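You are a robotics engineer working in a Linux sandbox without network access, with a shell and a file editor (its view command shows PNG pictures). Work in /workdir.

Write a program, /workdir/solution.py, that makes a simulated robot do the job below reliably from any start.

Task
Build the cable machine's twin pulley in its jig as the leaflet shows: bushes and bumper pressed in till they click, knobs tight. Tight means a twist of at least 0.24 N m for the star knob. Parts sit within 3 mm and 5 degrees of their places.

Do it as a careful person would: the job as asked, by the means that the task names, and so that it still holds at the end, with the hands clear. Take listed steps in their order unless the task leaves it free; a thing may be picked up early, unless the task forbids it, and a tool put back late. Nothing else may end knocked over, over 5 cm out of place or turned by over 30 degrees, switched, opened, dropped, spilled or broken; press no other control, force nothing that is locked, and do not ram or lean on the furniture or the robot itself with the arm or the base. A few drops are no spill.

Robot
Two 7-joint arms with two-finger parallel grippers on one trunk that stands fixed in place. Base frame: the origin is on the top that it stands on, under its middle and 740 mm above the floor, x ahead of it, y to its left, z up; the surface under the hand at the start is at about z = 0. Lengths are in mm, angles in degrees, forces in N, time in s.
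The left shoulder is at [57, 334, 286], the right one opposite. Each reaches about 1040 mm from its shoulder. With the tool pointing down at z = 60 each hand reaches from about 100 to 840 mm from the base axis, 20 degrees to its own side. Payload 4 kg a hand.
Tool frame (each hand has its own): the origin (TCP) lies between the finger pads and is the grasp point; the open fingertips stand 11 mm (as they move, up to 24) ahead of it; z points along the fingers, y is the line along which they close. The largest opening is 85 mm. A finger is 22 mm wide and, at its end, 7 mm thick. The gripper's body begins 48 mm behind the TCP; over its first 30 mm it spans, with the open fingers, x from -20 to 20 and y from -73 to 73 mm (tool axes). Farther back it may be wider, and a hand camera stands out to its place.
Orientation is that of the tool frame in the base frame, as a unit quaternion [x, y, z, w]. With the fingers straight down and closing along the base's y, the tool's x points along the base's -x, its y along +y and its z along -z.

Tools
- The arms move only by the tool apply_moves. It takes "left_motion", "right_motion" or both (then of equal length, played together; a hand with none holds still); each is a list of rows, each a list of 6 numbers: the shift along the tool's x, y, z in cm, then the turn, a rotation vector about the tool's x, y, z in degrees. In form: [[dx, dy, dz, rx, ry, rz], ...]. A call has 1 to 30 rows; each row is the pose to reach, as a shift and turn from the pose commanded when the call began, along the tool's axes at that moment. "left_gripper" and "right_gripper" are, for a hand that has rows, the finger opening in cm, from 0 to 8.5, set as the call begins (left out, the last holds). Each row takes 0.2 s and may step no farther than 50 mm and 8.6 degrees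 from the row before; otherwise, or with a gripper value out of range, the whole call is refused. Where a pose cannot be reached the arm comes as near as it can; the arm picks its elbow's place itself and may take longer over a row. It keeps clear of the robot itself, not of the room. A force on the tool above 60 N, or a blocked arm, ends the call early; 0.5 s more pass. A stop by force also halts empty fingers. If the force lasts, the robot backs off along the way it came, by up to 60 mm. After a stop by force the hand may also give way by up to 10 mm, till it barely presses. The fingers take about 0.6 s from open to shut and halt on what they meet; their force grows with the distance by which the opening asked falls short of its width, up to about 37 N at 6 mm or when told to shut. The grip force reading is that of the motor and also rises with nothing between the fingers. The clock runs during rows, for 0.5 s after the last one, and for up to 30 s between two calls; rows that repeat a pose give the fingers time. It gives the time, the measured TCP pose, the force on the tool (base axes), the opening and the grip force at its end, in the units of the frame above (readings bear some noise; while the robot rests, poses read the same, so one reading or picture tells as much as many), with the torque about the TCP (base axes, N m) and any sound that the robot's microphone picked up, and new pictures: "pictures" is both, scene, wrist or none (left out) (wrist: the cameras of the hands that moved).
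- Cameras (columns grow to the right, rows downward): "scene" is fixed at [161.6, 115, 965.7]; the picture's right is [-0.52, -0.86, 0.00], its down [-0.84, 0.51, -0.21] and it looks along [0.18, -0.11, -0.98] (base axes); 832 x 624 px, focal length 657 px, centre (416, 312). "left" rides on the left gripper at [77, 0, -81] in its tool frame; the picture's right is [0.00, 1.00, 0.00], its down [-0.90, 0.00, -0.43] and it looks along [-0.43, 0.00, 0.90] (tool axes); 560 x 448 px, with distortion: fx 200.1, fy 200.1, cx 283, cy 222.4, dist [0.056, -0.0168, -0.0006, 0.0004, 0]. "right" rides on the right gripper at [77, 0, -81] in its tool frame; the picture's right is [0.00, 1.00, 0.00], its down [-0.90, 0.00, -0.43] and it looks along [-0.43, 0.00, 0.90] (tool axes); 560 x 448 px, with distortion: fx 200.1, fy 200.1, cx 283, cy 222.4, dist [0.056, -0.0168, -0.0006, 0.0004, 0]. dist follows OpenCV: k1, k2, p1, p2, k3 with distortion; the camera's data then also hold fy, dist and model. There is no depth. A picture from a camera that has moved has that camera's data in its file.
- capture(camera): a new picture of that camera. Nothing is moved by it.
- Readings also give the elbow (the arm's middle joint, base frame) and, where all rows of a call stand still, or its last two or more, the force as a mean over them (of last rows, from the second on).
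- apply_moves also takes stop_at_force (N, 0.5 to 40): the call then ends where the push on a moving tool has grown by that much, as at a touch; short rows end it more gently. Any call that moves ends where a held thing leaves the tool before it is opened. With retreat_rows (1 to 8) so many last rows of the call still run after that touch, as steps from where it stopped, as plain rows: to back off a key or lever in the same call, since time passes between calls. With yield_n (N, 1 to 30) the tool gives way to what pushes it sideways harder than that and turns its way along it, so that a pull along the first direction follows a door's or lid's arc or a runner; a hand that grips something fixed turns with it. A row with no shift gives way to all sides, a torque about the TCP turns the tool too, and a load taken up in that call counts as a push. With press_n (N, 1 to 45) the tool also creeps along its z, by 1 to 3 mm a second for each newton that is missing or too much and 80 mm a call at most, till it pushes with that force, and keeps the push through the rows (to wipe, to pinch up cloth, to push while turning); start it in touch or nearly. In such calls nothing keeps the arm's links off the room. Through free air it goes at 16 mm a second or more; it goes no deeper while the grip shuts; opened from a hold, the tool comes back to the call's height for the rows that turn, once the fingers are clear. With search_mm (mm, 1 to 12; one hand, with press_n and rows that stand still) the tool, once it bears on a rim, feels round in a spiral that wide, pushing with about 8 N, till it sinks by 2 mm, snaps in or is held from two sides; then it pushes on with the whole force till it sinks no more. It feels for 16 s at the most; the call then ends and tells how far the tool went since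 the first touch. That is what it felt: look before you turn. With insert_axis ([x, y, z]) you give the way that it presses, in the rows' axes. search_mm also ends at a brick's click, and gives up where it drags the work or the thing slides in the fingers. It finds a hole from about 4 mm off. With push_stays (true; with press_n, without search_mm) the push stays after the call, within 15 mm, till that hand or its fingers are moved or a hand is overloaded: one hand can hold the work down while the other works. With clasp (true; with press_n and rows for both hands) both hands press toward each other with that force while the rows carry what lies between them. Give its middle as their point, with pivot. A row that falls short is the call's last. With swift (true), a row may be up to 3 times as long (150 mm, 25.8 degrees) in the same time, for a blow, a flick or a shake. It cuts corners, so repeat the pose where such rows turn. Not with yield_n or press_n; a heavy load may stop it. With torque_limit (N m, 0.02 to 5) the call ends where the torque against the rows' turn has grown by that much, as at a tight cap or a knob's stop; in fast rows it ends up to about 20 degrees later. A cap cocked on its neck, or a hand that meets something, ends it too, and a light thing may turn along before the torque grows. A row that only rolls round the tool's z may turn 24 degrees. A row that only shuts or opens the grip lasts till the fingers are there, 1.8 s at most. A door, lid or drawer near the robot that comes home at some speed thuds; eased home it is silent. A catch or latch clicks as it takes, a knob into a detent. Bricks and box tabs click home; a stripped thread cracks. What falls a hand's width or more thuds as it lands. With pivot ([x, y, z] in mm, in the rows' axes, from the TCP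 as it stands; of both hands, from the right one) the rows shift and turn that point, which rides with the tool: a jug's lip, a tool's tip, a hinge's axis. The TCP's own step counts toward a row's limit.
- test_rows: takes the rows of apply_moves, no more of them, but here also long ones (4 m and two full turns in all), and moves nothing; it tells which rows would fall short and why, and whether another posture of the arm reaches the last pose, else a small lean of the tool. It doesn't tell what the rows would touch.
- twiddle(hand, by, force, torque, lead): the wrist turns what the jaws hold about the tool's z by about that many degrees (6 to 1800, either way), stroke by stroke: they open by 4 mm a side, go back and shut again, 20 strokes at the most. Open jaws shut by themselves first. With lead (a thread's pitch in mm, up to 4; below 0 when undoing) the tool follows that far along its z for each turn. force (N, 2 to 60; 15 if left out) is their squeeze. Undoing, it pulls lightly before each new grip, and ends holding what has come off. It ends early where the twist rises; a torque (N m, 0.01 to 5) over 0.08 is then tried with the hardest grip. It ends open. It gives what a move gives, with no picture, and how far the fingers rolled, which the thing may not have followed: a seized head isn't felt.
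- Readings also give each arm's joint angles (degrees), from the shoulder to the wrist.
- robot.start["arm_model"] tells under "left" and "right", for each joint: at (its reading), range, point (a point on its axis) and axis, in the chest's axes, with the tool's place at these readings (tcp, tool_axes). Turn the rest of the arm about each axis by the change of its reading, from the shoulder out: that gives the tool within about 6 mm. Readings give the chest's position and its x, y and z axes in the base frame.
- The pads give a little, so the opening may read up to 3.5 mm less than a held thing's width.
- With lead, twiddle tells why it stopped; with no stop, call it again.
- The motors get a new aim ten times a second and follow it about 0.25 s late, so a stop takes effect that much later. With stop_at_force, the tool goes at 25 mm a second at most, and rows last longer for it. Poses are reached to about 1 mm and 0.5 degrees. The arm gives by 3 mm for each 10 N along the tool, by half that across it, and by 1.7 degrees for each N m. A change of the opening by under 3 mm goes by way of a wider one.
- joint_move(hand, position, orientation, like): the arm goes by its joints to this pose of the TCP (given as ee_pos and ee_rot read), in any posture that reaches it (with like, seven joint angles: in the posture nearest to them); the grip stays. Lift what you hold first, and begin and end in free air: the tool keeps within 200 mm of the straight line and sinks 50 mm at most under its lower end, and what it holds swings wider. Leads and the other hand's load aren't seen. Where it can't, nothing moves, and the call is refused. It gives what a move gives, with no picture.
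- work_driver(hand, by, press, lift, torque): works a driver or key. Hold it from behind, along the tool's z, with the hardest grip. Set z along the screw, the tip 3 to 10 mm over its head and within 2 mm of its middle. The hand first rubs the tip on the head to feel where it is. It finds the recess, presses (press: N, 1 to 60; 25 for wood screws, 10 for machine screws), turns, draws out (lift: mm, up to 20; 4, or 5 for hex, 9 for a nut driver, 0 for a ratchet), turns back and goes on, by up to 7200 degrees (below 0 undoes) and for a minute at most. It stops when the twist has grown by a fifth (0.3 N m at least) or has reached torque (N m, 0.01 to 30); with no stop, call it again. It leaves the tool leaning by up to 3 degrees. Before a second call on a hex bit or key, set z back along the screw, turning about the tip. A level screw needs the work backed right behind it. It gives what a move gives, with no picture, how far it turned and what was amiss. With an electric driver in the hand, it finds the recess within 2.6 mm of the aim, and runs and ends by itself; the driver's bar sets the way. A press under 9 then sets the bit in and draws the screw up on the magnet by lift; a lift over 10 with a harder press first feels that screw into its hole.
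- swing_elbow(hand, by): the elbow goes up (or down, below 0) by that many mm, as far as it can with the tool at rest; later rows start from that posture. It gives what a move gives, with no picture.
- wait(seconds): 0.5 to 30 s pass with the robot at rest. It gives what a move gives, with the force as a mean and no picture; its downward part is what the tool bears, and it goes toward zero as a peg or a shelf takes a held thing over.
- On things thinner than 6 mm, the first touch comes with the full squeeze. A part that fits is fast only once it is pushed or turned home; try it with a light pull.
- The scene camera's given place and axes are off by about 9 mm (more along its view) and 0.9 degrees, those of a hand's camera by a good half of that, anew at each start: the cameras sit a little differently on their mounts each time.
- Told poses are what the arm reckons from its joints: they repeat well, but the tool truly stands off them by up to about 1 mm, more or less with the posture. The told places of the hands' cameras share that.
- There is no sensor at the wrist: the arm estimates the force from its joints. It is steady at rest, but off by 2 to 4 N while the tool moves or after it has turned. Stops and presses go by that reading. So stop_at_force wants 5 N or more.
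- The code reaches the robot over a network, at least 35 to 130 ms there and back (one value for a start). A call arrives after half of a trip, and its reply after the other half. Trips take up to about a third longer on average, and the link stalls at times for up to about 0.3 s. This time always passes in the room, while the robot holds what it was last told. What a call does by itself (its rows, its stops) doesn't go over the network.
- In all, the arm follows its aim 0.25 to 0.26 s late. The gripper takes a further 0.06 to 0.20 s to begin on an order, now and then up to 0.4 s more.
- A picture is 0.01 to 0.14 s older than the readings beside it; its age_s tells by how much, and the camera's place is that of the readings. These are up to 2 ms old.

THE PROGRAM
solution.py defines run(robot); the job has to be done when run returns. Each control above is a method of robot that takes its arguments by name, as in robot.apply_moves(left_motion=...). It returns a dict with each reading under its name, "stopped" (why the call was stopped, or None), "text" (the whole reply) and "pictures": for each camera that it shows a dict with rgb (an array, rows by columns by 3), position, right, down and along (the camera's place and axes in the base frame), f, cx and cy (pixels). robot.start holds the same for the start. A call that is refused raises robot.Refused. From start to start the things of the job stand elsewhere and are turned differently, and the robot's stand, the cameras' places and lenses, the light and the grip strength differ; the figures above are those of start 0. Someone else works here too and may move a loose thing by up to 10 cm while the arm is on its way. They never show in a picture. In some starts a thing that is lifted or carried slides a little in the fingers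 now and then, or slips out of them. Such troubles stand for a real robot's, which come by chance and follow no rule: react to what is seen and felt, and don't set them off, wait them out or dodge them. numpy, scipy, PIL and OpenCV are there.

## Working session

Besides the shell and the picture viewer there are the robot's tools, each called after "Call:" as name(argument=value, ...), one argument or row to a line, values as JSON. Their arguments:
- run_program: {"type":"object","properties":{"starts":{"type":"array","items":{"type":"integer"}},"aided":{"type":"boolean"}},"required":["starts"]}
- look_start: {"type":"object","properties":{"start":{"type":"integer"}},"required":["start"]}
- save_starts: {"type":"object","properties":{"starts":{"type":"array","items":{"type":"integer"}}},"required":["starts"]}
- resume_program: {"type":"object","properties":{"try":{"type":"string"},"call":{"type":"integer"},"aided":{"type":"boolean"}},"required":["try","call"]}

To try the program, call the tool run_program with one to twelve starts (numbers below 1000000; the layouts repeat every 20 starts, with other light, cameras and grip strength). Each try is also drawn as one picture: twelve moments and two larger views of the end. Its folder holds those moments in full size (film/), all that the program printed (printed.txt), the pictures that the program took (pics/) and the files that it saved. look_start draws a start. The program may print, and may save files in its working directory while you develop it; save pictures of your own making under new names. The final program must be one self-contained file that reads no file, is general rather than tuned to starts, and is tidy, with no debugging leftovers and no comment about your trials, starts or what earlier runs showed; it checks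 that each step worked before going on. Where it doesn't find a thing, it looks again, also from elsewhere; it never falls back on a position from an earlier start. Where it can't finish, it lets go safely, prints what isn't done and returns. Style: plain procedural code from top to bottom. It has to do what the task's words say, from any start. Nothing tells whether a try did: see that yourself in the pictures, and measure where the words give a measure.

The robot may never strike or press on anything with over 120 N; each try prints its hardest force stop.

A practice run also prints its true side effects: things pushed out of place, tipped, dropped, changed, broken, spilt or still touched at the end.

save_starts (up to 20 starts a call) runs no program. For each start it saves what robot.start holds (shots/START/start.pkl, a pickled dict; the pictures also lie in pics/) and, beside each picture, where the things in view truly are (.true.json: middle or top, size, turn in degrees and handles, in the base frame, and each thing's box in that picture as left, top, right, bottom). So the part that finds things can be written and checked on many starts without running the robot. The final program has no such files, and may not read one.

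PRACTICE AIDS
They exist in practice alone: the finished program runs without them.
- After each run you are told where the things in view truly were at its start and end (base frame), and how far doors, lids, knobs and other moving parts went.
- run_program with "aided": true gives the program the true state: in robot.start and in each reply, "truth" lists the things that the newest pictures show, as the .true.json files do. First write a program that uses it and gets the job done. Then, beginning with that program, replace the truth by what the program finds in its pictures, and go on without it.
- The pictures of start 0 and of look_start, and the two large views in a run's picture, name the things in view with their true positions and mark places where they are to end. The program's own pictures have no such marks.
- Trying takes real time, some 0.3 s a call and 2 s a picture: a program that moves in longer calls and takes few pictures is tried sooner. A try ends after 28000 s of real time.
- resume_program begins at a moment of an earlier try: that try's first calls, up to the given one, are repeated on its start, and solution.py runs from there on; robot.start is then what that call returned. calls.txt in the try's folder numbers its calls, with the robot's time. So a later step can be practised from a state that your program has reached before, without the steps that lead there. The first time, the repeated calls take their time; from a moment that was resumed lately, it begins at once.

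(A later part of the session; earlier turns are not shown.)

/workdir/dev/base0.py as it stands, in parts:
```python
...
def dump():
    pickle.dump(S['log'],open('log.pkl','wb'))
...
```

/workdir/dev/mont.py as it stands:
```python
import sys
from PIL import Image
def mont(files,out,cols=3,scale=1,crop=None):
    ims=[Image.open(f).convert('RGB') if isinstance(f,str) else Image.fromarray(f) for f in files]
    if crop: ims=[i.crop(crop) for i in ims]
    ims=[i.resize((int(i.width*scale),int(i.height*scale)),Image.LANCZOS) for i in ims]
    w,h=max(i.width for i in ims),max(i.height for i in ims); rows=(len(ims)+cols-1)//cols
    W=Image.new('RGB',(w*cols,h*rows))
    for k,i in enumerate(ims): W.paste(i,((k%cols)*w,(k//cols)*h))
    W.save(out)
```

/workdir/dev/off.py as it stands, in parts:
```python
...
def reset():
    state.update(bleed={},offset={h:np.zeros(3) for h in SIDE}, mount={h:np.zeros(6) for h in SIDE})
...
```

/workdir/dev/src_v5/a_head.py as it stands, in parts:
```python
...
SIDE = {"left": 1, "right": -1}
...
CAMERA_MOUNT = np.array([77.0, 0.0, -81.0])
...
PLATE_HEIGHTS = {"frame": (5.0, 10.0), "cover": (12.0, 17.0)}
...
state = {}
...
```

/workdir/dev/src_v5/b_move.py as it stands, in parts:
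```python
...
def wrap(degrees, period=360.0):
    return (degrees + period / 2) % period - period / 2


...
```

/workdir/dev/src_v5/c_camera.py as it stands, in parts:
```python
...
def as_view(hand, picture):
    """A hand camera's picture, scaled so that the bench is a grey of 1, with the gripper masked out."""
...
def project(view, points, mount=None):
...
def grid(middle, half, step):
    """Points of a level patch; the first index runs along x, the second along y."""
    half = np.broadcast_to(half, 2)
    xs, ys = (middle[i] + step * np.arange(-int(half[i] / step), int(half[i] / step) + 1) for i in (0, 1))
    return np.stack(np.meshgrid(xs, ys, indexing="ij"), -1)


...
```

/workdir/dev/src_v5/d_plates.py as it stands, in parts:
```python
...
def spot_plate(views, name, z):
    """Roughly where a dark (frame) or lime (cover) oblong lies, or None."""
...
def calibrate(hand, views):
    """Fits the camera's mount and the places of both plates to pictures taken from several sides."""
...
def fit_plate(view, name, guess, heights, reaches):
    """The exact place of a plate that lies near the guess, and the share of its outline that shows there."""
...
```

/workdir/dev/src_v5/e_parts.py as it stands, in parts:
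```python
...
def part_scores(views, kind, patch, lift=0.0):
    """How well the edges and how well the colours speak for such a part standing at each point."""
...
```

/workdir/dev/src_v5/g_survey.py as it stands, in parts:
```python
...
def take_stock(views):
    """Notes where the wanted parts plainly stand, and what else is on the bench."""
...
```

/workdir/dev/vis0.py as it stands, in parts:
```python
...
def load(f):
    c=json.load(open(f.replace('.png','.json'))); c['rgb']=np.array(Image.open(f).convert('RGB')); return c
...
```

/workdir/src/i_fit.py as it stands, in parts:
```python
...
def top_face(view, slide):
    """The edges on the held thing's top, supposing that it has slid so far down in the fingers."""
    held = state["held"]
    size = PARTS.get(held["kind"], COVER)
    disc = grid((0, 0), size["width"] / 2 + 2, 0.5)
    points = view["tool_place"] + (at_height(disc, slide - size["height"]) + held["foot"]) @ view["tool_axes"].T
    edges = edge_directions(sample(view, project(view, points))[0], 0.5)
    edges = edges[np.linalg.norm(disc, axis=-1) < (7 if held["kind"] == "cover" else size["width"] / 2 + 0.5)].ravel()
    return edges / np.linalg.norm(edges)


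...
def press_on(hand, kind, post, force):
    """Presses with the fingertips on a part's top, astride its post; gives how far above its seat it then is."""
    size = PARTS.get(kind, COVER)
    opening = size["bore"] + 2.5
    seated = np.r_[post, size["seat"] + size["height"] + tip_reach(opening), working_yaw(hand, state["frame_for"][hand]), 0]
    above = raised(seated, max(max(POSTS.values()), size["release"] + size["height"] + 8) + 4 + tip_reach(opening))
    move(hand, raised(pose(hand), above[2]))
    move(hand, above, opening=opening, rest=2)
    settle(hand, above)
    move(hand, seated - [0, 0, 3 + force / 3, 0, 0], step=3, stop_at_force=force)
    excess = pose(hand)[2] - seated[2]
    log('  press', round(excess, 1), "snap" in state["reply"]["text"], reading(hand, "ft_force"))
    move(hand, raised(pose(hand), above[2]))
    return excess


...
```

Call:
run_program(
  starts=[100,101,102,103,104,105,106,107,108,109,110,111],
)

```text
start 100: the program ran to its end; ended at 1575 s after 889 calls; force stops 0; side effects: none; picture: runs/030_start100/film.png
truly, at the start (base frame, mm): short spacer middle [439.0, -18.0, 5.0], turned 80.0 degrees; pulley wheel middle [275.0, 264.0, 10.0], turned 68.0 degrees; cable guard middle [419.0, 192.0, 20.0], turned 159.0 degrees; short spacer middle [284.0, 61.0, 5.0], turned -29.0 degrees; pulley wheel middle [290.0, -236.0, 10.0], turned 27.0 degrees; cable guard middle [202.0, -302.0, 20.0], turned -155.0 degrees; long spacer middle [513.0, -135.0, 20.0], turned 155.0 degrees; cover plate middle [491.0, 7.0, 15.0], turned -90.0 degrees; brass bush middle [250.0, -68.0, 14.0], turned -29.0 degrees; star knob middle [303.0, 158.0, 9.0], turned 142.0 degrees; brass bush middle [479.0, -245.0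, 14.0], turned -62.0 degrees; star knob middle [167.0, 256.0, 9.0], turned -53.0 degrees; rubber bumper middle [233.0, 94.0, 9.0], turned 171.0 degrees; locker eight key middle [464.0, 390.0, 6.0], turned -92.0 degrees; locker ten key middle [374.0, 390.0, 6.0], turned -85.0 degrees; locker six key middle [464.0, 454.0, 6.0], turned -100.0 degrees
truly, at the end (base frame, mm): pulley wheel middle [376.0, 57.0, 30.0], turned 65.0 degrees; cable guard middle [375.0, -80.0, 29.0], turned -167.0 degrees; pulley wheel middle [376.0, -36.0, 30.0], turned 24.0 degrees; cover plate middle [375.0, 10.0, 51.0], turned -90.0 degrees; star knob middle [376.0, -36.0, 63.0], turned 40.0 degrees; star knob middle [376.0, 56.0, 63.0], turned -80.0 degrees; rubber bumper middle [376.0, 10.0, 64.0], turned 52.0 degrees; tap lever middle [323.0, -360.0, 9.0], turned -90.0 degrees; tap bonnet middle [246.0, -360.0, 21.0], turned -90.0 degrees; locker ten key middle [374.0, 390.0, 6.0], turned -85.0 degrees; locker thirteen key middle [284.0, 390.0, 6.0], turned -86.0 degrees; worn valve middle [406.0, -420.0, 24.0], turned -90.0 degrees; valve spring middle [326.0, -420.0, 11.0], turned -90.0 degrees; pulley frame middle [376.0, 10.0, 38.0], turned -90.0 degrees; locker eight key middle [464.0, 390.0, 6.0], turned -92.0 degrees; new valve middle [246.0, -420.0, 24.0], turned -90.0 degrees
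The knob is tight at 0.44 N m.
The knob is tight at 0.43 N m.
Stopped: the bumper won't go on.
Not fitted: bumper.

start 101: the program ran to its end; ended at 1490 s after 1040 calls; force stops 0; side effects: none; picture: runs/030_start101/film.png
truly, at the start (base frame, mm): short spacer middle [313.0, -152.0, 5.0], turned 169.0 degrees; pulley wheel middle [429.0, 185.0, 10.0], turned 156.0 degrees; cable guard middle [134.0, 200.0, 20.0], turned 122.0 degrees; short spacer middle [248.0, 11.0, 5.0], turned 56.0 degrees; pulley wheel middle [168.0, 14.0, 10.0], turned 29.0 degrees; cable guard middle [99.0, -23.0, 20.0], turned -133.0 degrees; long spacer middle [361.0, 192.0, 20.0], turned -121.0 degrees; cover plate middle [436.0, 10.0, 15.0], turned -90.0 degrees; brass bush middle [204.0, 229.0, 14.0], turned 176.0 degrees; star knob middle [185.0, 164.0, 9.0], turned -108.0 degrees; brass bush middle [220.0, -216.0, 14.0], turned 144.0 degrees; star knob middle [392.0, -184.0, 9.0], turned 66.0 degrees; rubber bumper middle [194.0, -126.0, 9.0], turned -79.0 degrees; pulley leaflet middle [628.0, 67.0, 133.0], turned -90.0 degrees; tap leaflet middle [515.0, -510.0, 133.0], turned -90.0 degrees; worn valve middle [356.0, -420.0, 24.0], turned -90.0 degrees
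truly, at the end (base frame, mm): pulley wheel middle [326.0, 56.0, 30.0], turned -162.0 degrees; cable guard middle [325.0, 101.0, 29.0], turned 171.0 degrees; pulley wheel middle [326.0, -35.0, 30.0], turned 33.0 degrees; cover plate middle [326.0, 10.0, 51.0], turned -90.0 degrees; star knob middle [326.0, 56.0, 63.0], turned -123.0 degrees; star knob middle [326.0, -36.0, 63.0], turned 31.0 degrees; rubber bumper middle [326.0, 10.0, 64.0], turned -90.0 degrees; tap lever middle [273.0, -360.0, 9.0], turned -90.0 degrees; locker ten key middle [324.0, 390.0, 6.0], turned -85.0 degrees; locker eight key middle [414.0, 390.0, 6.0], turned -92.0 degrees; worn valve middle [356.0, -420.0, 24.0], turned -90.0 degrees; tap bonnet middle [196.0, -360.0, 21.0], turned -90.0 degrees; pulley frame middle [326.0, 10.0, 38.0], turned -90.0 degrees; pulley leaflet middle [628.0, 67.0, 133.0], turned -90.0 degrees; locker thirteen key middle [234.0, 390.0, 6.0], turned -86.0 degrees; valve spring middle [276.0, -420.0, 11.0], turned -90.0 degrees
The knob is tight at 0.30 N m.
The knob is tight at 0.30 N m.

start 102: the program ran to its end; ended at 1118 s after 627 calls; force stops 0; side effects: none; picture: runs/030_start102/film.png
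truly, at the start (base frame, mm): short spacer middle [311.0, 173.0, 5.0], turned 92.0 degrees; pulley wheel middle [182.0, 269.0, 10.0], turned -37.0 degrees; cable guard middle [336.0, -66.0, 20.0], turned -46.0 degrees; short spacer middle [332.0, 23.0, 5.0], turned -14.0 degrees; pulley wheel middle [226.0, -237.0, 10.0], turned 44.0 degrees; cable guard middle [180.0, -160.0, 20.0], turned 67.0 degrees; long spacer middle [368.0, -245.0, 20.0], turned 55.0 degrees; cover plate middle [386.0, -40.0, 15.0], turned -90.0 degrees; brass bush middle [258.0, 156.0, 14.0], turned -150.0 degrees; star knob middle [159.0, 144.0, 9.0], turned -52.0 degrees; brass bush middle [144.0, -280.0, 14.0], turned 162.0 degrees; star knob middle [136.0, -80.0, 9.0], turned -124.0 degrees; rubber bumper middle [398.0, -187.0, 9.0], turned -34.0 degrees; pulley leaflet middle [561.0, -62.0, 133.0], turned -92.0 degrees; pulley frame middle [276.0, -40.0, 38.0], turned -90.0 degrees; locker eight key middle [364.0, 340.0, 6.0], turned -92.0 degrees
truly, at the end (base frame, mm): pulley wheel middle [276.0, 7.0, 30.0], turned -24.0 degrees; pulley wheel middle [276.0, -85.0, 30.0], turned 26.0 degrees; cover plate middle [276.0, -40.0, 51.0], turned -90.0 degrees; star knob middle [276.0, 6.0, 63.0], turned -59.0 degrees; star knob middle [276.0, -86.0, 63.0], turned -170.0 degrees; rubber bumper middle [276.0, -40.0, 64.0], turned -37.0 degrees; pulley leaflet middle [561.0, -62.0, 133.0], turned -92.0 degrees; locker eight key middle [364.0, 340.0, 6.0], turned -92.0 degrees; locker ten key middle [274.0, 340.0, 6.0], turned -85.0 degrees; locker six key middle [364.0, 405.0, 6.0], turned -100.0 degrees; pulley frame middle [276.0, -40.0, 38.0], turned -90.0 degrees; locker five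 key middle [274.0, 405.0, 6.0], turned -97.0 degrees; locker thirteen key middle [184.0, 340.0, 6.0], turned -86.0 degrees; tap lever middle [223.0, -410.0, 9.0], turned -90.0 degrees; worn valve middle [306.0, -470.0, 24.0], turned -90.0 degrees; locker one key middle [184.0, 406.0, 6.0], turned -79.0 degrees
The knob is tight at 0.33 N m.
The knob is tight at 0.40 N m.

start 103: the program ran to its end; ended at 947 s after 523 calls; force stops 0; side effects: none; picture: runs/030_start103/film.png
truly, at the start (base frame, mm): short spacer middle [236.0, -56.0, 5.0], turned -31.0 degrees; pulley wheel middle [149.0, 254.0, 10.0], turned -78.0 degrees; cable guard middle [348.0, 284.0, 20.0], turned -83.0 degrees; pulley wheel middle [401.0, -135.0, 10.0], turned -146.0 degrees; cable guard middle [537.0, -106.0, 20.0], turned 40.0 degrees; long spacer middle [199.0, 113.0, 20.0], turned -68.0 degrees; cover plate middle [486.0, 60.0, 15.0], turned -90.0 degrees; brass bush middle [254.0, 203.0, 14.0], turned 2.0 degrees; star knob middle [460.0, 230.0, 9.0], turned -173.0 degrees; brass bush middle [263.0, -121.0, 14.0], turned -153.0 degrees; star knob middle [296.0, 61.0, 9.0], turned -81.0 degrees; rubber bumper middle [425.0, -235.0, 9.0], turned 132.0 degrees; pulley leaflet middle [640.0, 159.0, 133.0], turned -91.0 degrees; pulley frame middle [376.0, 60.0, 38.0], turned -90.0 degrees; tap leaflet middle [565.0, -460.0, 133.0], turned -90.0 degrees; worn valve middle [406.0, -370.0, 24.0], turned -90.0 degrees
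truly, at the end (base frame, mm): pulley wheel middle [376.0, 107.0, 30.0], turned -41.0 degrees; cable guard middle [376.0, 152.0, 30.0], turned -81.0 degrees; pulley wheel middle [376.0, 15.0, 30.0], turned -144.0 degrees; long spacer middle [376.0, 61.0, 30.0], turned -63.0 degrees; cover plate middle [375.0, 60.0, 51.0], turned -90.0 degrees; star knob middle [527.0, 210.0, 9.0], turned 167.0 degrees; star knob middle [376.0, 15.0, 63.0], turned 178.0 degrees; rubber bumper middle [425.0, -235.0, 9.0], turned 132.0 degrees; tap lever middle [323.0, -310.0, 9.0], turned -90.0 degrees; tap bonnet middle [246.0, -310.0, 21.0], turned -90.0 degrees; worn valve middle [406.0, -370.0, 24.0], turned -90.0 degrees; pulley frame middle [376.0, 61.0, 38.0], turned -90.0 degrees; valve spring middle [326.0, -370.0, 11.0], turned -90.0 degrees; pulley leaflet middle [640.0, 159.0, 133.0], turned -91.0 degrees; new valve middle [246.0, -370.0, 24.0], turned -90.0 degrees; tap leaflet middle [565.0, -460.0, 133.0], turned -90.0 degrees
The wheel has slipped out of the fingers.
The knob is tight at 0.34 N m.
The knob has slipped out of the fingers.
Stopped: no way to reach the knob.
Not fitted: knob, bumper.

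start 104: the program ran to its end; ended at 1418 s after 789 calls; force stops 0; side effects: none; picture: runs/030_start104/film.png
truly, at the start (base frame, mm): short spacer middle [238.0, 59.0, 5.0], turned 116.0 degrees; pulley wheel middle [79.0, 186.0, 10.0], turned 133.0 degrees; cable guard middle [202.0, 298.0, 20.0], turned 164.0 degrees; short spacer middle [318.0, -176.0, 5.0], turned -56.0 degrees; pulley wheel middle [245.0, -157.0, 10.0], turned 24.0 degrees; cable guard middle [501.0, -100.0, 20.0], turned 98.0 degrees; long spacer middle [423.0, -173.0, 20.0], turned 38.0 degrees; cover plate middle [486.0, 60.0, 15.0], turned -90.0 degrees; brass bush middle [282.0, -14.0, 14.0], turned -59.0 degrees; star knob middle [451.0, 252.0, 9.0], turned -31.0 degrees; brass bush middle [238.0, 141.0, 14.0], turned -143.0 degrees; star knob middle [464.0, 199.0, 9.0], turned 178.0 degrees; rubber bumper middle [294.0, 193.0, 9.0], turned 120.0 degrees; pulley leaflet middle [653.0, 20.0, 133.0], turned -86.0 degrees; pulley frame middle [376.0, 60.0, 38.0], turned -90.0 degrees; tap lever middle [323.0, -310.0, 9.0], turned -90.0 degrees
truly, at the end (base frame, mm): pulley wheel middle [376.0, 107.0, 30.0], turned -160.0 degrees; pulley wheel middle [376.0, 15.0, 30.0], turned 25.0 degrees; cable guard middle [375.0, -30.0, 29.0], turned 98.0 degrees; cover plate middle [376.0, 60.0, 51.0], turned -90.0 degrees; star knob middle [376.0, 107.0, 63.0], turned -77.0 degrees; star knob middle [376.0, 15.0, 63.0], turned 132.0 degrees; rubber bumper middle [376.0, 61.0, 64.0], turned 168.0 degrees; tap lever middle [323.0, -310.0, 9.0], turned -90.0 degrees; tap bonnet middle [246.0, -310.0, 21.0], turned -90.0 degrees; worn valve middle [406.0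, -370.0, 24.0], turned -90.0 degrees; valve spring middle [326.0, -370.0, 11.0], turned -90.0 degrees; pulley frame middle [376.0, 61.0, 38.0], turned -90.0 degrees; new valve middle [246.0, -370.0, 24.0], turned -90.0 degrees; tap leaflet middle [565.0, -460.0, 133.0], turned -90.0 degrees; locker ten key middle [374.0, 440.0, 6.0], turned -85.0 degrees; locker thirteen key middle [284.0, 440.0, 6.0], turned -86.0 degrees
The knob is tight at 0.37 N m.
The knob is tight at 0.41 N m.
Stopped: the bumper won't go on.
Not fitted: bumper.

start 105: the program ran to its end; ended at 1354 s after 771 calls; force stops 0; side effects: none; picture: runs/030_start105/film.png
truly, at the start (base frame, mm): short spacer middle [232.0, 31.0, 5.0], turned 113.0 degrees; pulley wheel middle [332.0, 204.0, 10.0], turned -77.0 degrees; cable guard middle [68.0, 217.0, 20.0], turned 89.0 degrees; short spacer middle [161.0, -18.0, 5.0], turned 127.0 degrees; pulley wheel middle [287.0, -269.0, 10.0], turned 128.0 degrees; cable guard middle [393.0, 106.0, 20.0], turned -168.0 degrees; long spacer middle [450.0, 136.0, 20.0], turned -174.0 degrees; cover plate middle [436.0, -40.0, 15.0], turned -90.0 degrees; brass bush middle [170.0, 89.0, 14.0], turned -102.0 degrees; star knob middle [428.0, 247.0, 9.0], turned 154.0 degrees; brass bush middle [208.0, -324.0, 14.0], turned 170.0 degrees; star knob middle [234.0, 89.0, 9.0], turned -20.0 degrees; rubber bumper middle [392.0, -237.0, 9.0], turned -168.0 degrees; locker eight key middle [414.0, 340.0, 6.0], turned -92.0 degrees; locker six key middle [414.0, 405.0, 6.0], turned -100.0 degrees; locker ten key middle [324.0, 340.0, 6.0], turned -85.0 degrees
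truly, at the end (base frame, mm): pulley wheel middle [326.0, 6.0, 30.0], turned -73.0 degrees; cable guard middle [326.0, 51.0, 29.0], turned -162.0 degrees; pulley wheel middle [325.0, -86.0, 30.0], turned 116.0 degrees; cable guard middle [325.0, -131.0, 29.0], turned -169.0 degrees; long spacer middle [326.0, -40.0, 29.0], turned -175.0 degrees; cover plate middle [326.0, -39.0, 51.0], turned -91.0 degrees; star knob middle [326.0, 6.0, 63.0], turned 114.0 degrees; star knob middle [326.0, -86.0, 63.0], turned -58.0 degrees; rubber bumper middle [326.0, -40.0, 64.0], turned -167.0 degrees; pulley frame middle [326.0, -40.0, 38.0], turned -90.0 degrees; locker five key middle [324.0, 405.0, 6.0], turned -97.0 degrees; locker six key middle [414.0, 405.0, 6.0], turned -100.0 degrees; tap lever middle [273.0, -410.0, 9.0], turned -90.0 degrees; locker one key middle [234.0, 406.0, 6.0], turned -79.0 degrees; tap bonnet middle [196.0, -410.0, 21.0], turned -90.0 degrees; worn valve middle [356.0, -470.0, 24.0], turned -90.0 degrees
The guard has slipped out of the fingers.
The knob is tight at 0.34 N m.
The knob is tight at 0.31 N m.

start 106: the program ran to its end; ended at 1011 s after 542 calls; force stops 0; side effects: none; picture: runs/030_start106/film.png
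truly, at the start (base frame, mm): short spacer middle [128.0, 129.0, 5.0], turned 47.0 degrees; pulley wheel middle [455.0, 86.0, 10.0], turned -121.0 degrees; cable guard middle [325.0, -118.0, 20.0], turned 132.0 degrees; short spacer middle [239.0, 14.0, 5.0], turned -151.0 degrees; pulley wheel middle [242.0, -382.0, 10.0], turned -137.0 degrees; cable guard middle [386.0, -340.0, 20.0], turned -92.0 degrees; long spacer middle [520.0, 55.0, 20.0], turned -58.0 degrees; cover plate middle [486.0, -140.0, 15.0], turned -90.0 degrees; brass bush middle [358.0, 60.0, 14.0], turned 51.0 degrees; star knob middle [302.0, 124.0, 9.0], turned -129.0 degrees; brass bush middle [320.0, -336.0, 14.0], turned -175.0 degrees; star knob middle [497.0, -315.0, 9.0], turned -51.0 degrees; rubber bumper middle [273.0, -113.0, 9.0], turned 37.0 degrees; pulley leaflet middle [669.0, -115.0, 133.0], turned -94.0 degrees; pulley frame middle [376.0, -140.0, 38.0], turned -90.0 degrees; locker ten key middle [374.0, 240.0, 6.0], turned -85.0 degrees
truly, at the end (base frame, mm): pulley wheel middle [376.0, -93.0, 30.0], turned -117.0 degrees; cable guard middle [376.0, -48.0, 29.0], turned -175.0 degrees; pulley wheel middle [376.0, -186.0, 30.0], turned -171.0 degrees; cover plate middle [376.0, -140.0, 51.0], turned -91.0 degrees; star knob middle [376.0, -94.0, 63.0], turned -174.0 degrees; star knob middle [376.0, -186.0, 63.0], turned -84.0 degrees; rubber bumper middle [376.0, -140.0, 64.0], turned 33.0 degrees; locker ten key middle [374.0, 240.0, 6.0], turned -85.0 degrees; pulley frame middle [376.0, -140.0, 38.0], turned -90.0 degrees; locker thirteen key middle [284.0, 240.0, 6.0], turned -86.0 degrees; locker five key middle [374.0, 305.0, 6.0], turned -97.0 degrees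; locker one key middle [284.0, 306.0, 6.0], turned -79.0 degrees; locker eight key middle [464.0, 240.0, 6.0], turned -92.0 degrees; locker six key middle [464.0, 305.0, 6.0], turned -100.0 degrees; pulley leaflet middle [669.0, -115.0, 133.0], turned -94.0 degrees
The knob is tight at 0.33 N m.
The knob is tight at 0.34 N m.

start 107: the program ran to its end; ended at 1228 s after 639 calls; force stops 0; side effects: none; picture: runs/030_start107/film.png
truly, at the start (base frame, mm): short spacer middle [249.0, 161.0, 5.0], turned 140.0 degrees; pulley wheel middle [425.0, 131.0, 10.0], turned 130.0 degrees; cable guard middle [89.0, -10.0, 20.0], turned -56.0 degrees; short spacer middle [433.0, -126.0, 5.0], turned 99.0 degrees; pulley wheel middle [146.0, -417.0, 10.0], turned 118.0 degrees; cable guard middle [406.0, -341.0, 20.0], turned 118.0 degrees; long spacer middle [426.0, -181.0, 20.0], turned 101.0 degrees; cover plate middle [486.0, -140.0, 15.0], turned -90.0 degrees; brass bush middle [331.0, 88.0, 14.0], turned 87.0 degrees; star knob middle [463.0, 44.0, 9.0], turned -56.0 degrees; brass bush middle [252.0, -322.0, 14.0], turned -88.0 degrees; star knob middle [427.0, -417.0, 9.0], turned 44.0 degrees; rubber bumper middle [305.0, -308.0, 9.0], turned 83.0 degrees; locker eight key middle [464.0, 240.0, 6.0], turned -92.0 degrees; pulley leaflet middle [660.0, -124.0, 133.0], turned -95.0 degrees; pulley frame middle [376.0, -140.0, 38.0], turned -90.0 degrees
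truly, at the end (base frame, mm): pulley wheel middle [376.0, -186.0, 30.0], turned 146.0 degrees; cable guard middle [376.0, -49.0, 29.0], turned 53.0 degrees; pulley wheel middle [377.0, -94.0, 30.0], turned 29.0 degrees; cover plate middle [376.0, -140.0, 51.0], turned -90.0 degrees; star knob middle [376.0, -94.0, 63.0], turned -104.0 degrees; star knob middle [376.0, -186.0, 63.0], turned -2.0 degrees; rubber bumper middle [376.0, -140.0, 64.0], turned 80.0 degrees; locker ten key middle [374.0, 240.0, 6.0], turned -85.0 degrees; pulley frame middle [376.0, -140.0, 38.0], turned -90.0 degrees; locker thirteen key middle [284.0, 240.0, 6.0], turned -86.0 degrees; locker five key middle [374.0, 305.0, 6.0], turned -97.0 degrees; locker one key middle [284.0, 306.0, 6.0], turned -79.0 degrees; locker eight key middle [464.0, 240.0, 6.0], turned -92.0 degrees; locker six key middle [464.0, 305.0, 6.0], turned -100.0 degrees; pulley leaflet middle [660.0, -124.0, 133.0], turned -95.0 degrees
The guard has slipped out of the fingers.
The knob is tight at 0.41 N m.
The knob is tight at 0.41 N m.

start 108: the program ran to its end; ended at 1577 s after 855 calls; force stops 0; side effects: none; picture: runs/030_start108/film.png
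truly, at the start (base frame, mm): short spacer middle [442.0, 149.0, 5.0], turned 67.0 degrees; pulley wheel middle [315.0, 293.0, 10.0], turned 108.0 degrees; cable guard middle [135.0, 236.0, 20.0], turned 178.0 degrees; short spacer middle [229.0, -78.0, 5.0], turned 133.0 degrees; pulley wheel middle [308.0, -202.0, 10.0], turned -163.0 degrees; cable guard middle [177.0, -37.0, 20.0], turned 57.0 degrees; long spacer middle [422.0, -207.0, 20.0], turned -60.0 degrees; cover plate middle [436.0, 10.0, 15.0], turned -90.0 degrees; brass bush middle [187.0, 199.0, 14.0], turned -152.0 degrees; star knob middle [413.0, 253.0, 9.0], turned -47.0 degrees; brass bush middle [161.0, -143.0, 14.0], turned -63.0 degrees; star knob middle [249.0, 34.0, 9.0], turned -143.0 degrees; rubber bumper middle [426.0, -154.0, 9.0], turned -47.0 degrees; tap leaflet middle [515.0, -510.0, 133.0], turned -90.0 degrees; pulley leaflet middle [608.0, -28.0, 133.0], turned -86.0 degrees; worn valve middle [356.0, -420.0, 24.0], turned -90.0 degrees
truly, at the end (base frame, mm): pulley wheel middle [327.0, 56.0, 30.0], turned 105.0 degrees; cable guard middle [326.0, 101.0, 29.0], turned -66.0 degrees; pulley wheel middle [326.0, -36.0, 30.0], turned -166.0 degrees; cable guard middle [327.0, -81.0, 29.0], turned 53.0 degrees; cover plate middle [326.0, 10.0, 51.0], turned -90.0 degrees; star knob middle [326.0, 56.0, 63.0], turned -90.0 degrees; star knob middle [327.0, -36.0, 63.0], turned 113.0 degrees; rubber bumper middle [326.0, 10.0, 64.0], turned 122.0 degrees; tap lever middle [273.0, -360.0, 9.0], turned -90.0 degrees; locker ten key middle [324.0, 390.0, 6.0], turned -85.0 degrees; locker eight key middle [414.0, 390.0, 6.0], turned -92.0 degrees; worn valve middle [356.0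, -420.0, 24.0], turned -90.0 degrees; tap bonnet middle [196.0, -360.0, 21.0], turned -90.0 degrees; pulley frame middle [326.0, 10.0, 38.0], turned -90.0 degrees; locker thirteen key middle [234.0, 390.0, 6.0], turned -86.0 degrees; valve spring middle [276.0, -420.0, 11.0], turned -90.0 degrees
The knob is tight at 0.35 N m.
The knob is tight at 0.41 N m.

start 109: the program ran to its end; ended at 1647 s after 948 calls; force stops 0; side effects: none; picture: runs/030_start109/film.png
truly, at the start (base frame, mm): short spacer middle [398.0, 14.0, 5.0], turned 117.0 degrees; pulley wheel middle [323.0, 119.0, 10.0], turned 130.0 degrees; cable guard middle [191.0, -57.0, 20.0], turned -15.0 degrees; short spacer middle [103.0, -38.0, 5.0], turned -111.0 degrees; pulley wheel middle [383.0, -283.0, 10.0], turned -61.0 degrees; cable guard middle [198.0, -362.0, 20.0], turned 61.0 degrees; long spacer middle [335.0, 50.0, 20.0], turned 100.0 degrees; cover plate middle [386.0, -90.0, 15.0], turned -90.0 degrees; brass bush middle [61.0, 75.0, 14.0], turned -170.0 degrees; star knob middle [408.0, 84.0, 9.0], turned -117.0 degrees; brass bush middle [224.0, -252.0, 14.0], turned 171.0 degrees; star knob middle [109.0, -153.0, 9.0], turned -130.0 degrees; rubber bumper middle [250.0, -340.0, 9.0], turned 123.0 degrees; pulley leaflet middle [555.0, -66.0, 133.0], turned -91.0 degrees; tap leaflet middle [465.0, -610.0, 133.0], turned -90.0 degrees; worn valve middle [306.0, -520.0, 24.0], turned -90.0 degrees
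truly, at the end (base frame, mm): pulley wheel middle [276.0, -44.0, 30.0], turned 139.0 degrees; cable guard middle [276.0, -181.0, 29.0], turned -13.0 degrees; pulley wheel middle [276.0, -136.0, 30.0], turned -82.0 degrees; cable guard middle [276.0, 1.0, 29.0], turned 63.0 degrees; cover plate middle [276.0, -90.0, 51.0], turned -91.0 degrees; star knob middle [276.0, -44.0, 63.0], turned -93.0 degrees; star knob middle [276.0, -136.0, 63.0], turned 128.0 degrees; rubber bumper middle [276.0, -90.0, 64.0], turned 76.0 degrees; locker eight key middle [364.0, 290.0, 6.0], turned -92.0 degrees; pulley leaflet middle [555.0, -66.0, 133.0], turned -91.0 degrees; locker ten key middle [274.0, 290.0, 6.0], turned -85.0 degrees; locker six key middle [364.0, 355.0, 6.0], turned -100.0 degrees; pulley frame middle [276.0, -90.0, 38.0], turned -90.0 degrees; locker five key middle [274.0, 355.0, 6.0], turned -97.0 degrees; locker thirteen key middle [184.0, 290.0, 6.0], turned -86.0 degrees; tap lever middle [223.0, -460.0, 9.0], turned -90.0 degrees
The bush has slipped out of the fingers.
The knob is tight at 0.33 N m.
The knob is tight at 0.31 N m.

start 110: the program ran to its end; ended at 1179 s after 646 calls; force stops 0; side effects: none; picture: runs/030_start110/film.png
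truly, at the start (base frame, mm): short spacer middle [414.0, 129.0, 5.0], turned -173.0 degrees; pulley wheel middle [490.0, 174.0, 10.0], turned -59.0 degrees; cable guard middle [246.0, -20.0, 20.0], turned -73.0 degrees; short spacer middle [444.0, -271.0, 5.0], turned -40.0 degrees; pulley wheel middle [214.0, -330.0, 10.0], turned -21.0 degrees; cable guard middle [358.0, 114.0, 20.0], turned -174.0 degrees; long spacer middle [398.0, -242.0, 20.0], turned 147.0 degrees; cover plate middle [486.0, -40.0, 15.0], turned -90.0 degrees; brass bush middle [242.0, 264.0, 14.0], turned 45.0 degrees; star knob middle [377.0, 246.0, 9.0], turned 67.0 degrees; brass bush middle [393.0, -347.0, 14.0], turned -137.0 degrees; star knob middle [310.0, 121.0, 9.0], turned -157.0 degrees; rubber bumper middle [279.0, -125.0, 9.0], turned 138.0 degrees; pulley frame middle [376.0, -40.0, 38.0], turned -90.0 degrees; pulley leaflet middle [677.0, -51.0, 133.0], turned -92.0 degrees; locker eight key middle [464.0, 340.0, 6.0], turned -92.0 degrees
truly, at the end (base frame, mm): pulley wheel middle [376.0, -86.0, 30.0], turned -54.0 degrees; pulley wheel middle [377.0, 6.0, 30.0], turned -20.0 degrees; cable guard middle [376.0, 51.0, 29.0], turned 133.0 degrees; cover plate middle [376.0, -40.0, 51.0], turned -90.0 degrees; star knob middle [376.0, 6.0, 63.0], turned 17.0 degrees; star knob middle [376.0, -86.0, 63.0], turned 166.0 degrees; rubber bumper middle [376.0, -40.0, 64.0], turned 128.0 degrees; locker ten key middle [374.0, 340.0, 6.0], turned -85.0 degrees; locker thirteen key middle [284.0, 340.0, 6.0], turned -86.0 degrees; pulley frame middle [376.0, -40.0, 38.0], turned -90.0 degrees; locker eight key middle [464.0, 340.0, 6.0], turned -92.0 degrees; tap lever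 middle [323.0, -410.0, 9.0], turned -90.0 degrees; locker five key middle [374.0, 405.0, 6.0], turned -97.0 degrees; locker one key middle [284.0, 406.0, 6.0], turned -79.0 degrees; tap bonnet middle [246.0, -410.0, 21.0], turned -90.0 degrees; locker six key middle [464.0, 405.0, 6.0], turned -100.0 degrees
The knob is tight at 0.30 N m.
The knob is tight at 0.33 N m.

start 111: the program ran to its end; ended at 1632 s after 852 calls; force stops 0; side effects: none; picture: runs/030_start111/film.png
truly, at the start (base frame, mm): short spacer middle [544.0, 79.0, 5.0], turned -19.0 degrees; pulley wheel middle [153.0, 238.0, 10.0], turned 24.0 degrees; cable guard middle [254.0, 30.0, 20.0], turned -166.0 degrees; short spacer middle [318.0, -255.0, 5.0], turned 44.0 degrees; pulley wheel middle [157.0, -10.0, 10.0], turned 19.0 degrees; cable guard middle [455.0, -214.0, 20.0], turned -40.0 degrees; long spacer middle [333.0, -152.0, 20.0], turned -114.0 degrees; cover plate middle [486.0, 60.0, 15.0], turned -90.0 degrees; brass bush middle [511.0, 297.0, 14.0], turned -72.0 degrees; star knob middle [270.0, 247.0, 9.0], turned -80.0 degrees; brass bush middle [270.0, -195.0, 14.0], turned 53.0 degrees; star knob middle [276.0, -71.0, 9.0], turned -123.0 degrees; rubber bumper middle [292.0, 73.0, 9.0], turned 136.0 degrees; pulley frame middle [376.0, 60.0, 38.0], turned -90.0 degrees; pulley leaflet middle [681.0, 45.0, 133.0], turned -90.0 degrees; locker ten key middle [374.0, 440.0, 6.0], turned -85.0 degrees
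truly, at the end (base frame, mm): pulley wheel middle [376.0, 106.0, 30.0], turned 51.0 degrees; cable guard middle [375.0, -31.0, 29.0], turned -166.0 degrees; pulley wheel middle [376.0, 14.0, 30.0], turned -16.0 degrees; cover plate middle [375.0, 61.0, 51.0], turned -90.0 degrees; star knob middle [376.0, 106.0, 63.0], turned -133.0 degrees; star knob middle [376.0, 14.0, 63.0], turned -158.0 degrees; rubber bumper middle [376.0, 60.0, 64.0], turned 123.0 degrees; tap lever middle [323.0, -310.0, 9.0], turned -90.0 degrees; tap bonnet middle [246.0, -310.0, 21.0], turned -90.0 degrees; worn valve middle [406.0, -370.0, 24.0], turned -90.0 degrees; pulley frame middle [376.0, 60.0, 38.0], turned -90.0 degrees; valve spring middle [326.0, -370.0, 11.0], turned -90.0 degrees; new valve middle [246.0, -370.0, 24.0], turned -90.0 degrees; tap leaflet middle [565.0, -460.0, 133.0], turned -90.0 degrees; locker ten key middle [374.0, 440.0, 6.0], turned -85.0 degrees; locker thirteen key middle [284.0, 440.0, 6.0], turned -86.0 degrees
The bush has slipped out of the fingers.
The knob is tight at 0.31 N m.
The knob is tight at 0.34 N m.
```

```bash
cd /workdir; md5sum solution.py; ls runs/030_start100; ls runs/030_start100/pics | tail -70 | tr '\n' ' '; for s in 100 101 102 104 105 106 107 108 109 110 111; do echo $s $(grep -n twiddle runs/030_start$s/calls.txt | tail -1 | cut -d: -f2) last: $(tail -1 runs/030_start$s/calls.txt) pics $(ls runs/030_start$s/pics/*.png | wc -l); done; cat runs/030_start100/pics/$(ls runs/030_start100/pics | grep json | tail -1)
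```

```text
f01e76d9ed09d528ac1ef460e6d86c15  solution.py
calls.txt
film
film.png
pics
printed.txt
solution.py
775_right.json 775_right.png 782_left.json 782_left.png 785_left.json 785_left.png 788_left.json 788_left.png 792_left.json 792_left.png 800_left.json 800_left.png 814_left.json 814_left.png 817_left.json 817_left.png 820_left.json 820_left.png 824_left.json 824_left.png 831_left.json 831_left.png 835_left.json 835_left.png 841_left.json 841_left.png 853_left.json 853_left.png 859_left.json 859_left.png 860_right.json 860_right.png 862_left.json 862_left.png 863_right.json 863_right.png 865_left.json 865_left.png 866_right.json 866_right.png 868_left.json 868_left.png 869_right.json 869_right.png 876_left.json 876_left.png 879_left.json 879_left.png 882_left.json 882_left.png 886_left.json 886_left.png 893_left.json 893_left.png 908_left.json 908_left.png 911_left.json 911_left.png 914_left.json 914_left.png 918_left.json 918_left.png 922_left.json 922_left.png 926_left.json 926_left.png 932_left.json 932_left.png 944_left.json 944_left.png 100 513 1048.9 s twiddle last: 889 1574.5 s joint_move pics 154
101 641 1055.1 s twiddle last: 1040 1490.5 s joint_move pics 90
102 450 945.3 s twiddle last: 627 1118.5 s joint_move pics 70
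104 410 878.1 s twiddle last: 789 1417.9 s joint_move pics 128
105 664 1227.4 s twiddle last: 771 1353.7 s joint_move pics 86
106 438 887.6 s twiddle last: 542 1011.4 s joint_move pics 69
107 534 1105.8 s twiddle last: 639 1227.7 s joint_move pics 91
108 474 1039.5 s twiddle last: 855 1577.1 s joint_move pics 149
109 752 1397.6 s twiddle last: 948 1647.5 s joint_move pics 159
110 449 934.2 s twiddle last: 646 1179.3 s joint_move pics 100
111 546 1194.7 s twiddle last: 852 1631.7 s joint_move pics 138
{"position": [376.4, -65.5, 196.0], "right": [-1.0, -0.0003, 0.0054], "down": [0.002, 0.9048, 0.4259], "along": [-0.005, 0.4259, -0.9048], "f": 200.1, "cx": 283.0, "cy": 222.4, "fy": 200.1, "dist": [0.056, -0.0168, -0.0006, 0.0004, 0], "model": "radial", "age_s": 0.047}
```

View /workdir/runs/030_start100/film.png

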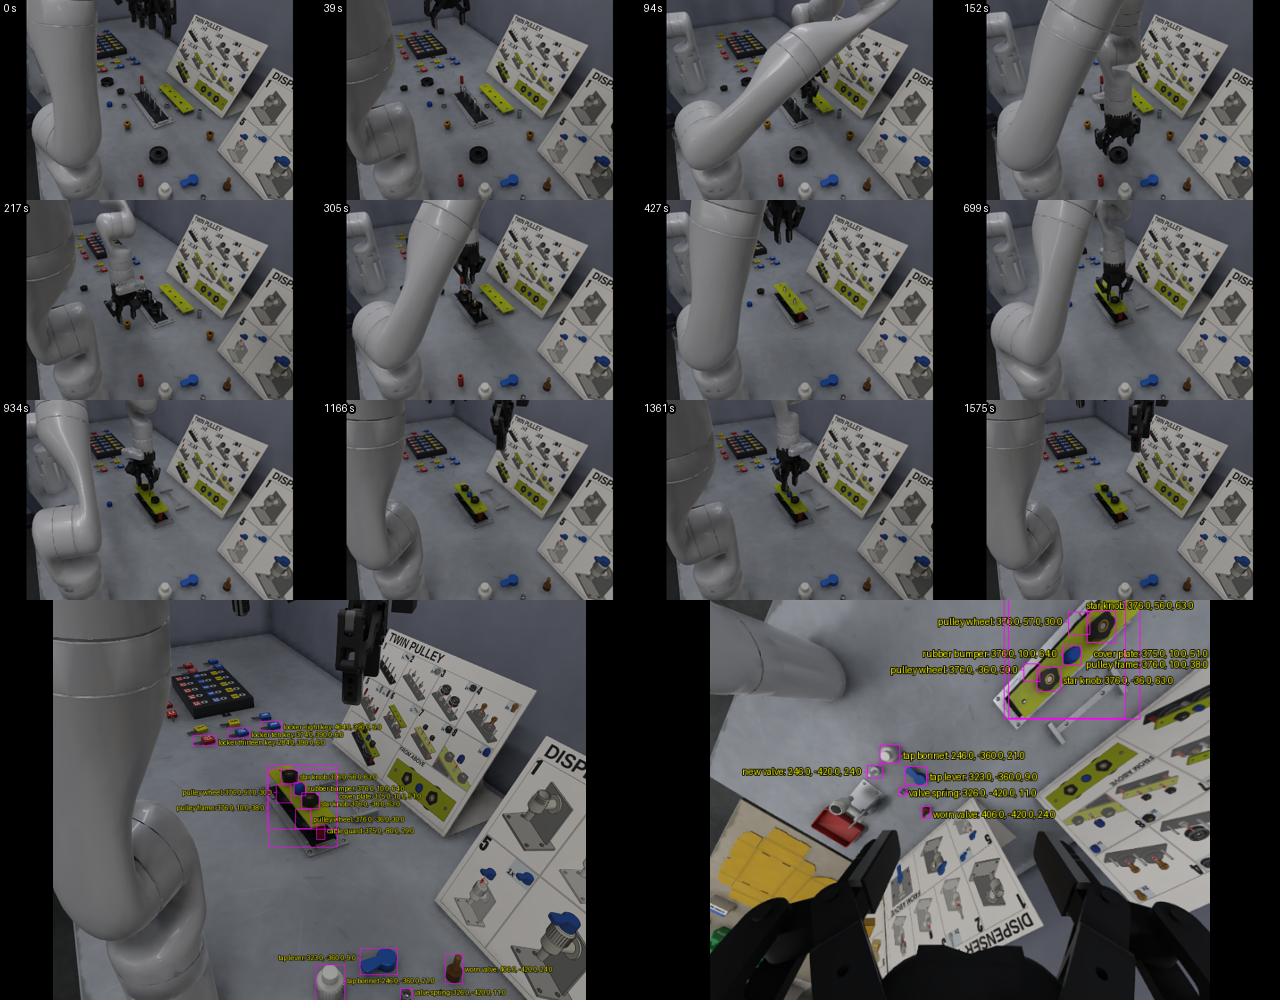

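```bash
cd /workdir; cat > dev/tidy.py <<'E'
"""views of a tidy-build run, from its json files alone"""
exec(open('/workdir/dev/off.py').read())
def log(*a): pass
_C=Rotation.from_matrix(np.array([[0,1,0],[-0.9048,0,-0.4259],[-0.4259,0,0.9048]]).T).as_matrix()
def pics(d):
    f=[x for x in glob.glob(d+'/pics/*.png') if not os.path.basename(x).startswith('000') and 'scene' not in x]
    return sorted(f,key=lambda x:int(os.path.basename(x).split('_')[0]))
def tview(f,opening=85):
    pic=json.load(open(f[:-4]+'.json')); hand=f[:-4].split('_')[-1]
    A=Rotation.from_matrix(np.array([pic['right'],pic['down'],pic['along']]).T).as_matrix()@_C.T
    state['reply']={hand+'_ee_pos':np.array(pic['position'])-A@CAMERA_MOUNT,hand+'_ee_rot':Rotation.from_matrix(A).as_quat(),hand+'_opening':opening}
    pic['rgb']=np.array(Image.open(f).convert('RGB')); v=as_view(hand,pic); v['rgb']=pic['rgb']; v['file']=f; return v
def redo_start(d):
    state.clear(); reset(); state.update(working=None,held=None,lost_at=None,done=0,loose=[],failed=[],frame_for={},leaflets=0)
    F=pics(d); V=[tview(f) for f in F[:16]]
    state['frame']=spot_plate(V[:2],'frame',10); state['cover']=spot_plate(V[2:10],'cover',15)
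    for k,hand in enumerate(SIDE):
        close=V[10+3*k:13+3*k]
        calibrate(hand,[v for v in V[2:10] if v['hand']==hand]+close)
        state['frame'][2]=wrap(state['frame'][2]-90,180)+90
        e,s=fit_plate(close[-1],'frame',state['frame'],PLATE_HEIGHTS['frame'],(2,2)); state['frame_for'][hand]=e
    state['stand']=state['cover'].copy(); take_stock(V[2:10])
    return F
E
cat > dev/t_bump.py <<'E'
exec(open('/workdir/dev/tidy.py').read())
tiles=[]; keep=[]
for s in (100,101,102,104,105,106,107,108,109,110,111):
    d='runs/030_start%d'%s; F=redo_start(d); out=[]
    for f in F[-75:]:
        v=tview(f,2.5); post=state['frame_for'][v['hand']][:2]
        if abs(v['tool_place'][2]-150)<1.5 and np.linalg.norm(v['tool_place'][:2]-post)<2:
            patch=grid(post,21/2+16,0.5); e,z=part_scores([v],'bumper',patch,55); near=np.linalg.norm(patch-post,axis=-1)<2.5
            if z[0][near].max()<0.2: continue
            out.append('%s %.2f blue %.2f'%(os.path.basename(f)[:5],e[near].max(),z[0][near].max())); keep.append((f,dict(state['mount']),post))
            if len(out)==1:
                c=project(v,np.r_[post,64]).astype(int); im=cv2.resize(v['rgb'][c[1]-30:c[1]+30,c[0]-30:c[0]+30],(300,300),interpolation=cv2.INTER_CUBIC).copy()
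                cv2.putText(im,'%d %.2f'%(s,e[near].max()),(5,20),0,0.6,(255,255,255),1); tiles.append(im)
    print(s,out,flush=True)
pickle.dump(keep,open('dev/bump.pkl','wb'))
while len(tiles)%4: tiles.append(tiles[0]*0)
Image.fromarray(np.vstack([np.hstack(tiles[i:i+4]) for i in range(0,len(tiles),4)])).save('v/bump.png')
E
time python3 dev/t_bump.py
```

```text
100 []
101 ['1095_ 0.61 blue 1.00']
102 ['676_r 0.60 blue 1.00']
104 []
105 ['825_r 0.57 blue 1.00']
106 ['589_l 0.59 blue 1.00']
107 ['690_r 0.63 blue 1.00']
108 ['907_r 0.57 blue 1.00']
109 ['1004_ 0.60 blue 1.00']
110 ['694_r 0.57 blue 1.00']
111 ['908_r 0.60 blue 1.00']
real	3m14.687s
user	3m1.041s
sys	0m17.791s
```

```bash
cd /workdir; cat > dev/t_trace.py <<'E'
exec(open('/workdir/dev/tidy.py').read())
reset(); d=sys.argv[1]; a,b=int(sys.argv[2]),int(sys.argv[3])
C=[l.split() for l in open(d+'/calls.txt') if l[0].isdigit()]; F=pics(d); k=0; out=[]
for c in C:
    n=int(c[0]); s={'apply_moves':'m','test_rows':'t','joint_move':'J'}.get(c[3],c[3])+'@%d'%float(c[1])
    if c[3]=='capture':
        if a<=n<=b: v=tview(F[k]); s='\n[%d %s %s]'%(n,os.path.basename(F[k])[:-4],v['tool_place'].round(1))
        k+=1
    if a<=n<=b: out.append(s)
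print(' '.join(out))
E
python3 dev/t_trace.py runs/030_start100 580 700; echo; python3 dev/t_trace.py runs/030_start106 505 545; head -3 runs/030_start100/calls.txt
```

```text
m@1115 m@1116 m@1116 m@1118 m@1119 m@1120 m@1122 m@1124 J@1126 t@1126 m@1130 
[591 643_right [231.5  95.1  97.8]] m@1131 m@1132 m@1133 m@1134 m@1136 m@1137 
[598 650_right [233.   93.5  27.7]] m@1139 t@1139 m@1141 
[602 654_right [375.6   9.9 119. ]] m@1143 m@1144 m@1145 m@1146 m@1147 m@1148 m@1149 m@1150 m@1151 m@1154 m@1155 m@1156 
[615 667_right [375.2   8.7 109.5]] m@1158 J@1163 J@1165 m@1167 
[620 673_left [260.5 150.7 220.4]] 
[621 674_right [ 259.1 -130.2  220.4]] m@1169 
[623 676_left [405.9 149.2 219.5]] 
[624 677_right [ 406.5 -130.1  221. ]] m@1171 
[626 679_left [405.  340.6 220.4]] 
[627 680_right [ 404.4 -320.6  219. ]] m@1172 
[629 682_left [260.8 339.5 219.9]] 
[630 683_right [ 260.5 -318.5  221.6]] m@1181 J@1184 m@1185 J@1192 t@1192 m@1196 
[637 690_left [375.8   9.5 110.3]] t@1196 m@1199 
[640 693_left [375.3  10.3 110.5]] t@1200 m@1203 
[643 696_left [374.6  10.1 110.4]] m@1217 t@1217 m@1221 
[647 700_left [376.8   5.6 153.4]] m@1222 m@1223 m@1224 m@1225 m@1228 m@1229 
[654 708_left [376.8   6.6  83.7]] m@1230 t@1230 m@1233 m@1234 m@1235 m@1236 m@1237 m@1239 m@1240 m@1241 m@1242 t@1243 m@1245 
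[668 722_left [250.    0.2 110.1]] t@1246 m@1249 
[671 725_left [250.2   0.1 110.4]] t@1249 m@1253 
[674 728_left [249.5  -0.2 109.5]] m@1257 t@1258 m@1262 
[678 732_left [250.9   5.7  97.2]] m@1263 m@1264 m@1265 m@1266 m@1268 m@1269 
[685 739_left [250.8   5.7  26.8]] m@1270 t@1271 m@1272 
[689 743_left [376.   11.  118.7]] m@1274 m@1275 m@1276 m@1277 m@1279 m@1280 m@1281 m@1282 m@1283 m@1284 m@1285

m@954 m@956 m@957 m@957 m@959 m@960 J@966 J@970 t@971 m@974 
[515 564_left [ 271.6 -112.6   97.7]] m@975 m@976 m@977 m@978 m@980 m@981 
[522 571_left [ 271.9 -112.2   27.1]] m@982 t@983 m@984 
[526 575_left [ 375.8 -137.9  119.1]] m@986 m@987 m@988 m@989 m@990 m@992 m@994 m@994 m@996 m@999 m@1000 m@1002 
[539 589_left [ 374.8 -139.7  150.9]] m@1003 J@1008 J@1011
1 1.2 s apply_moves
2 10.1 s joint_move
3 10.8 s apply_moves
```

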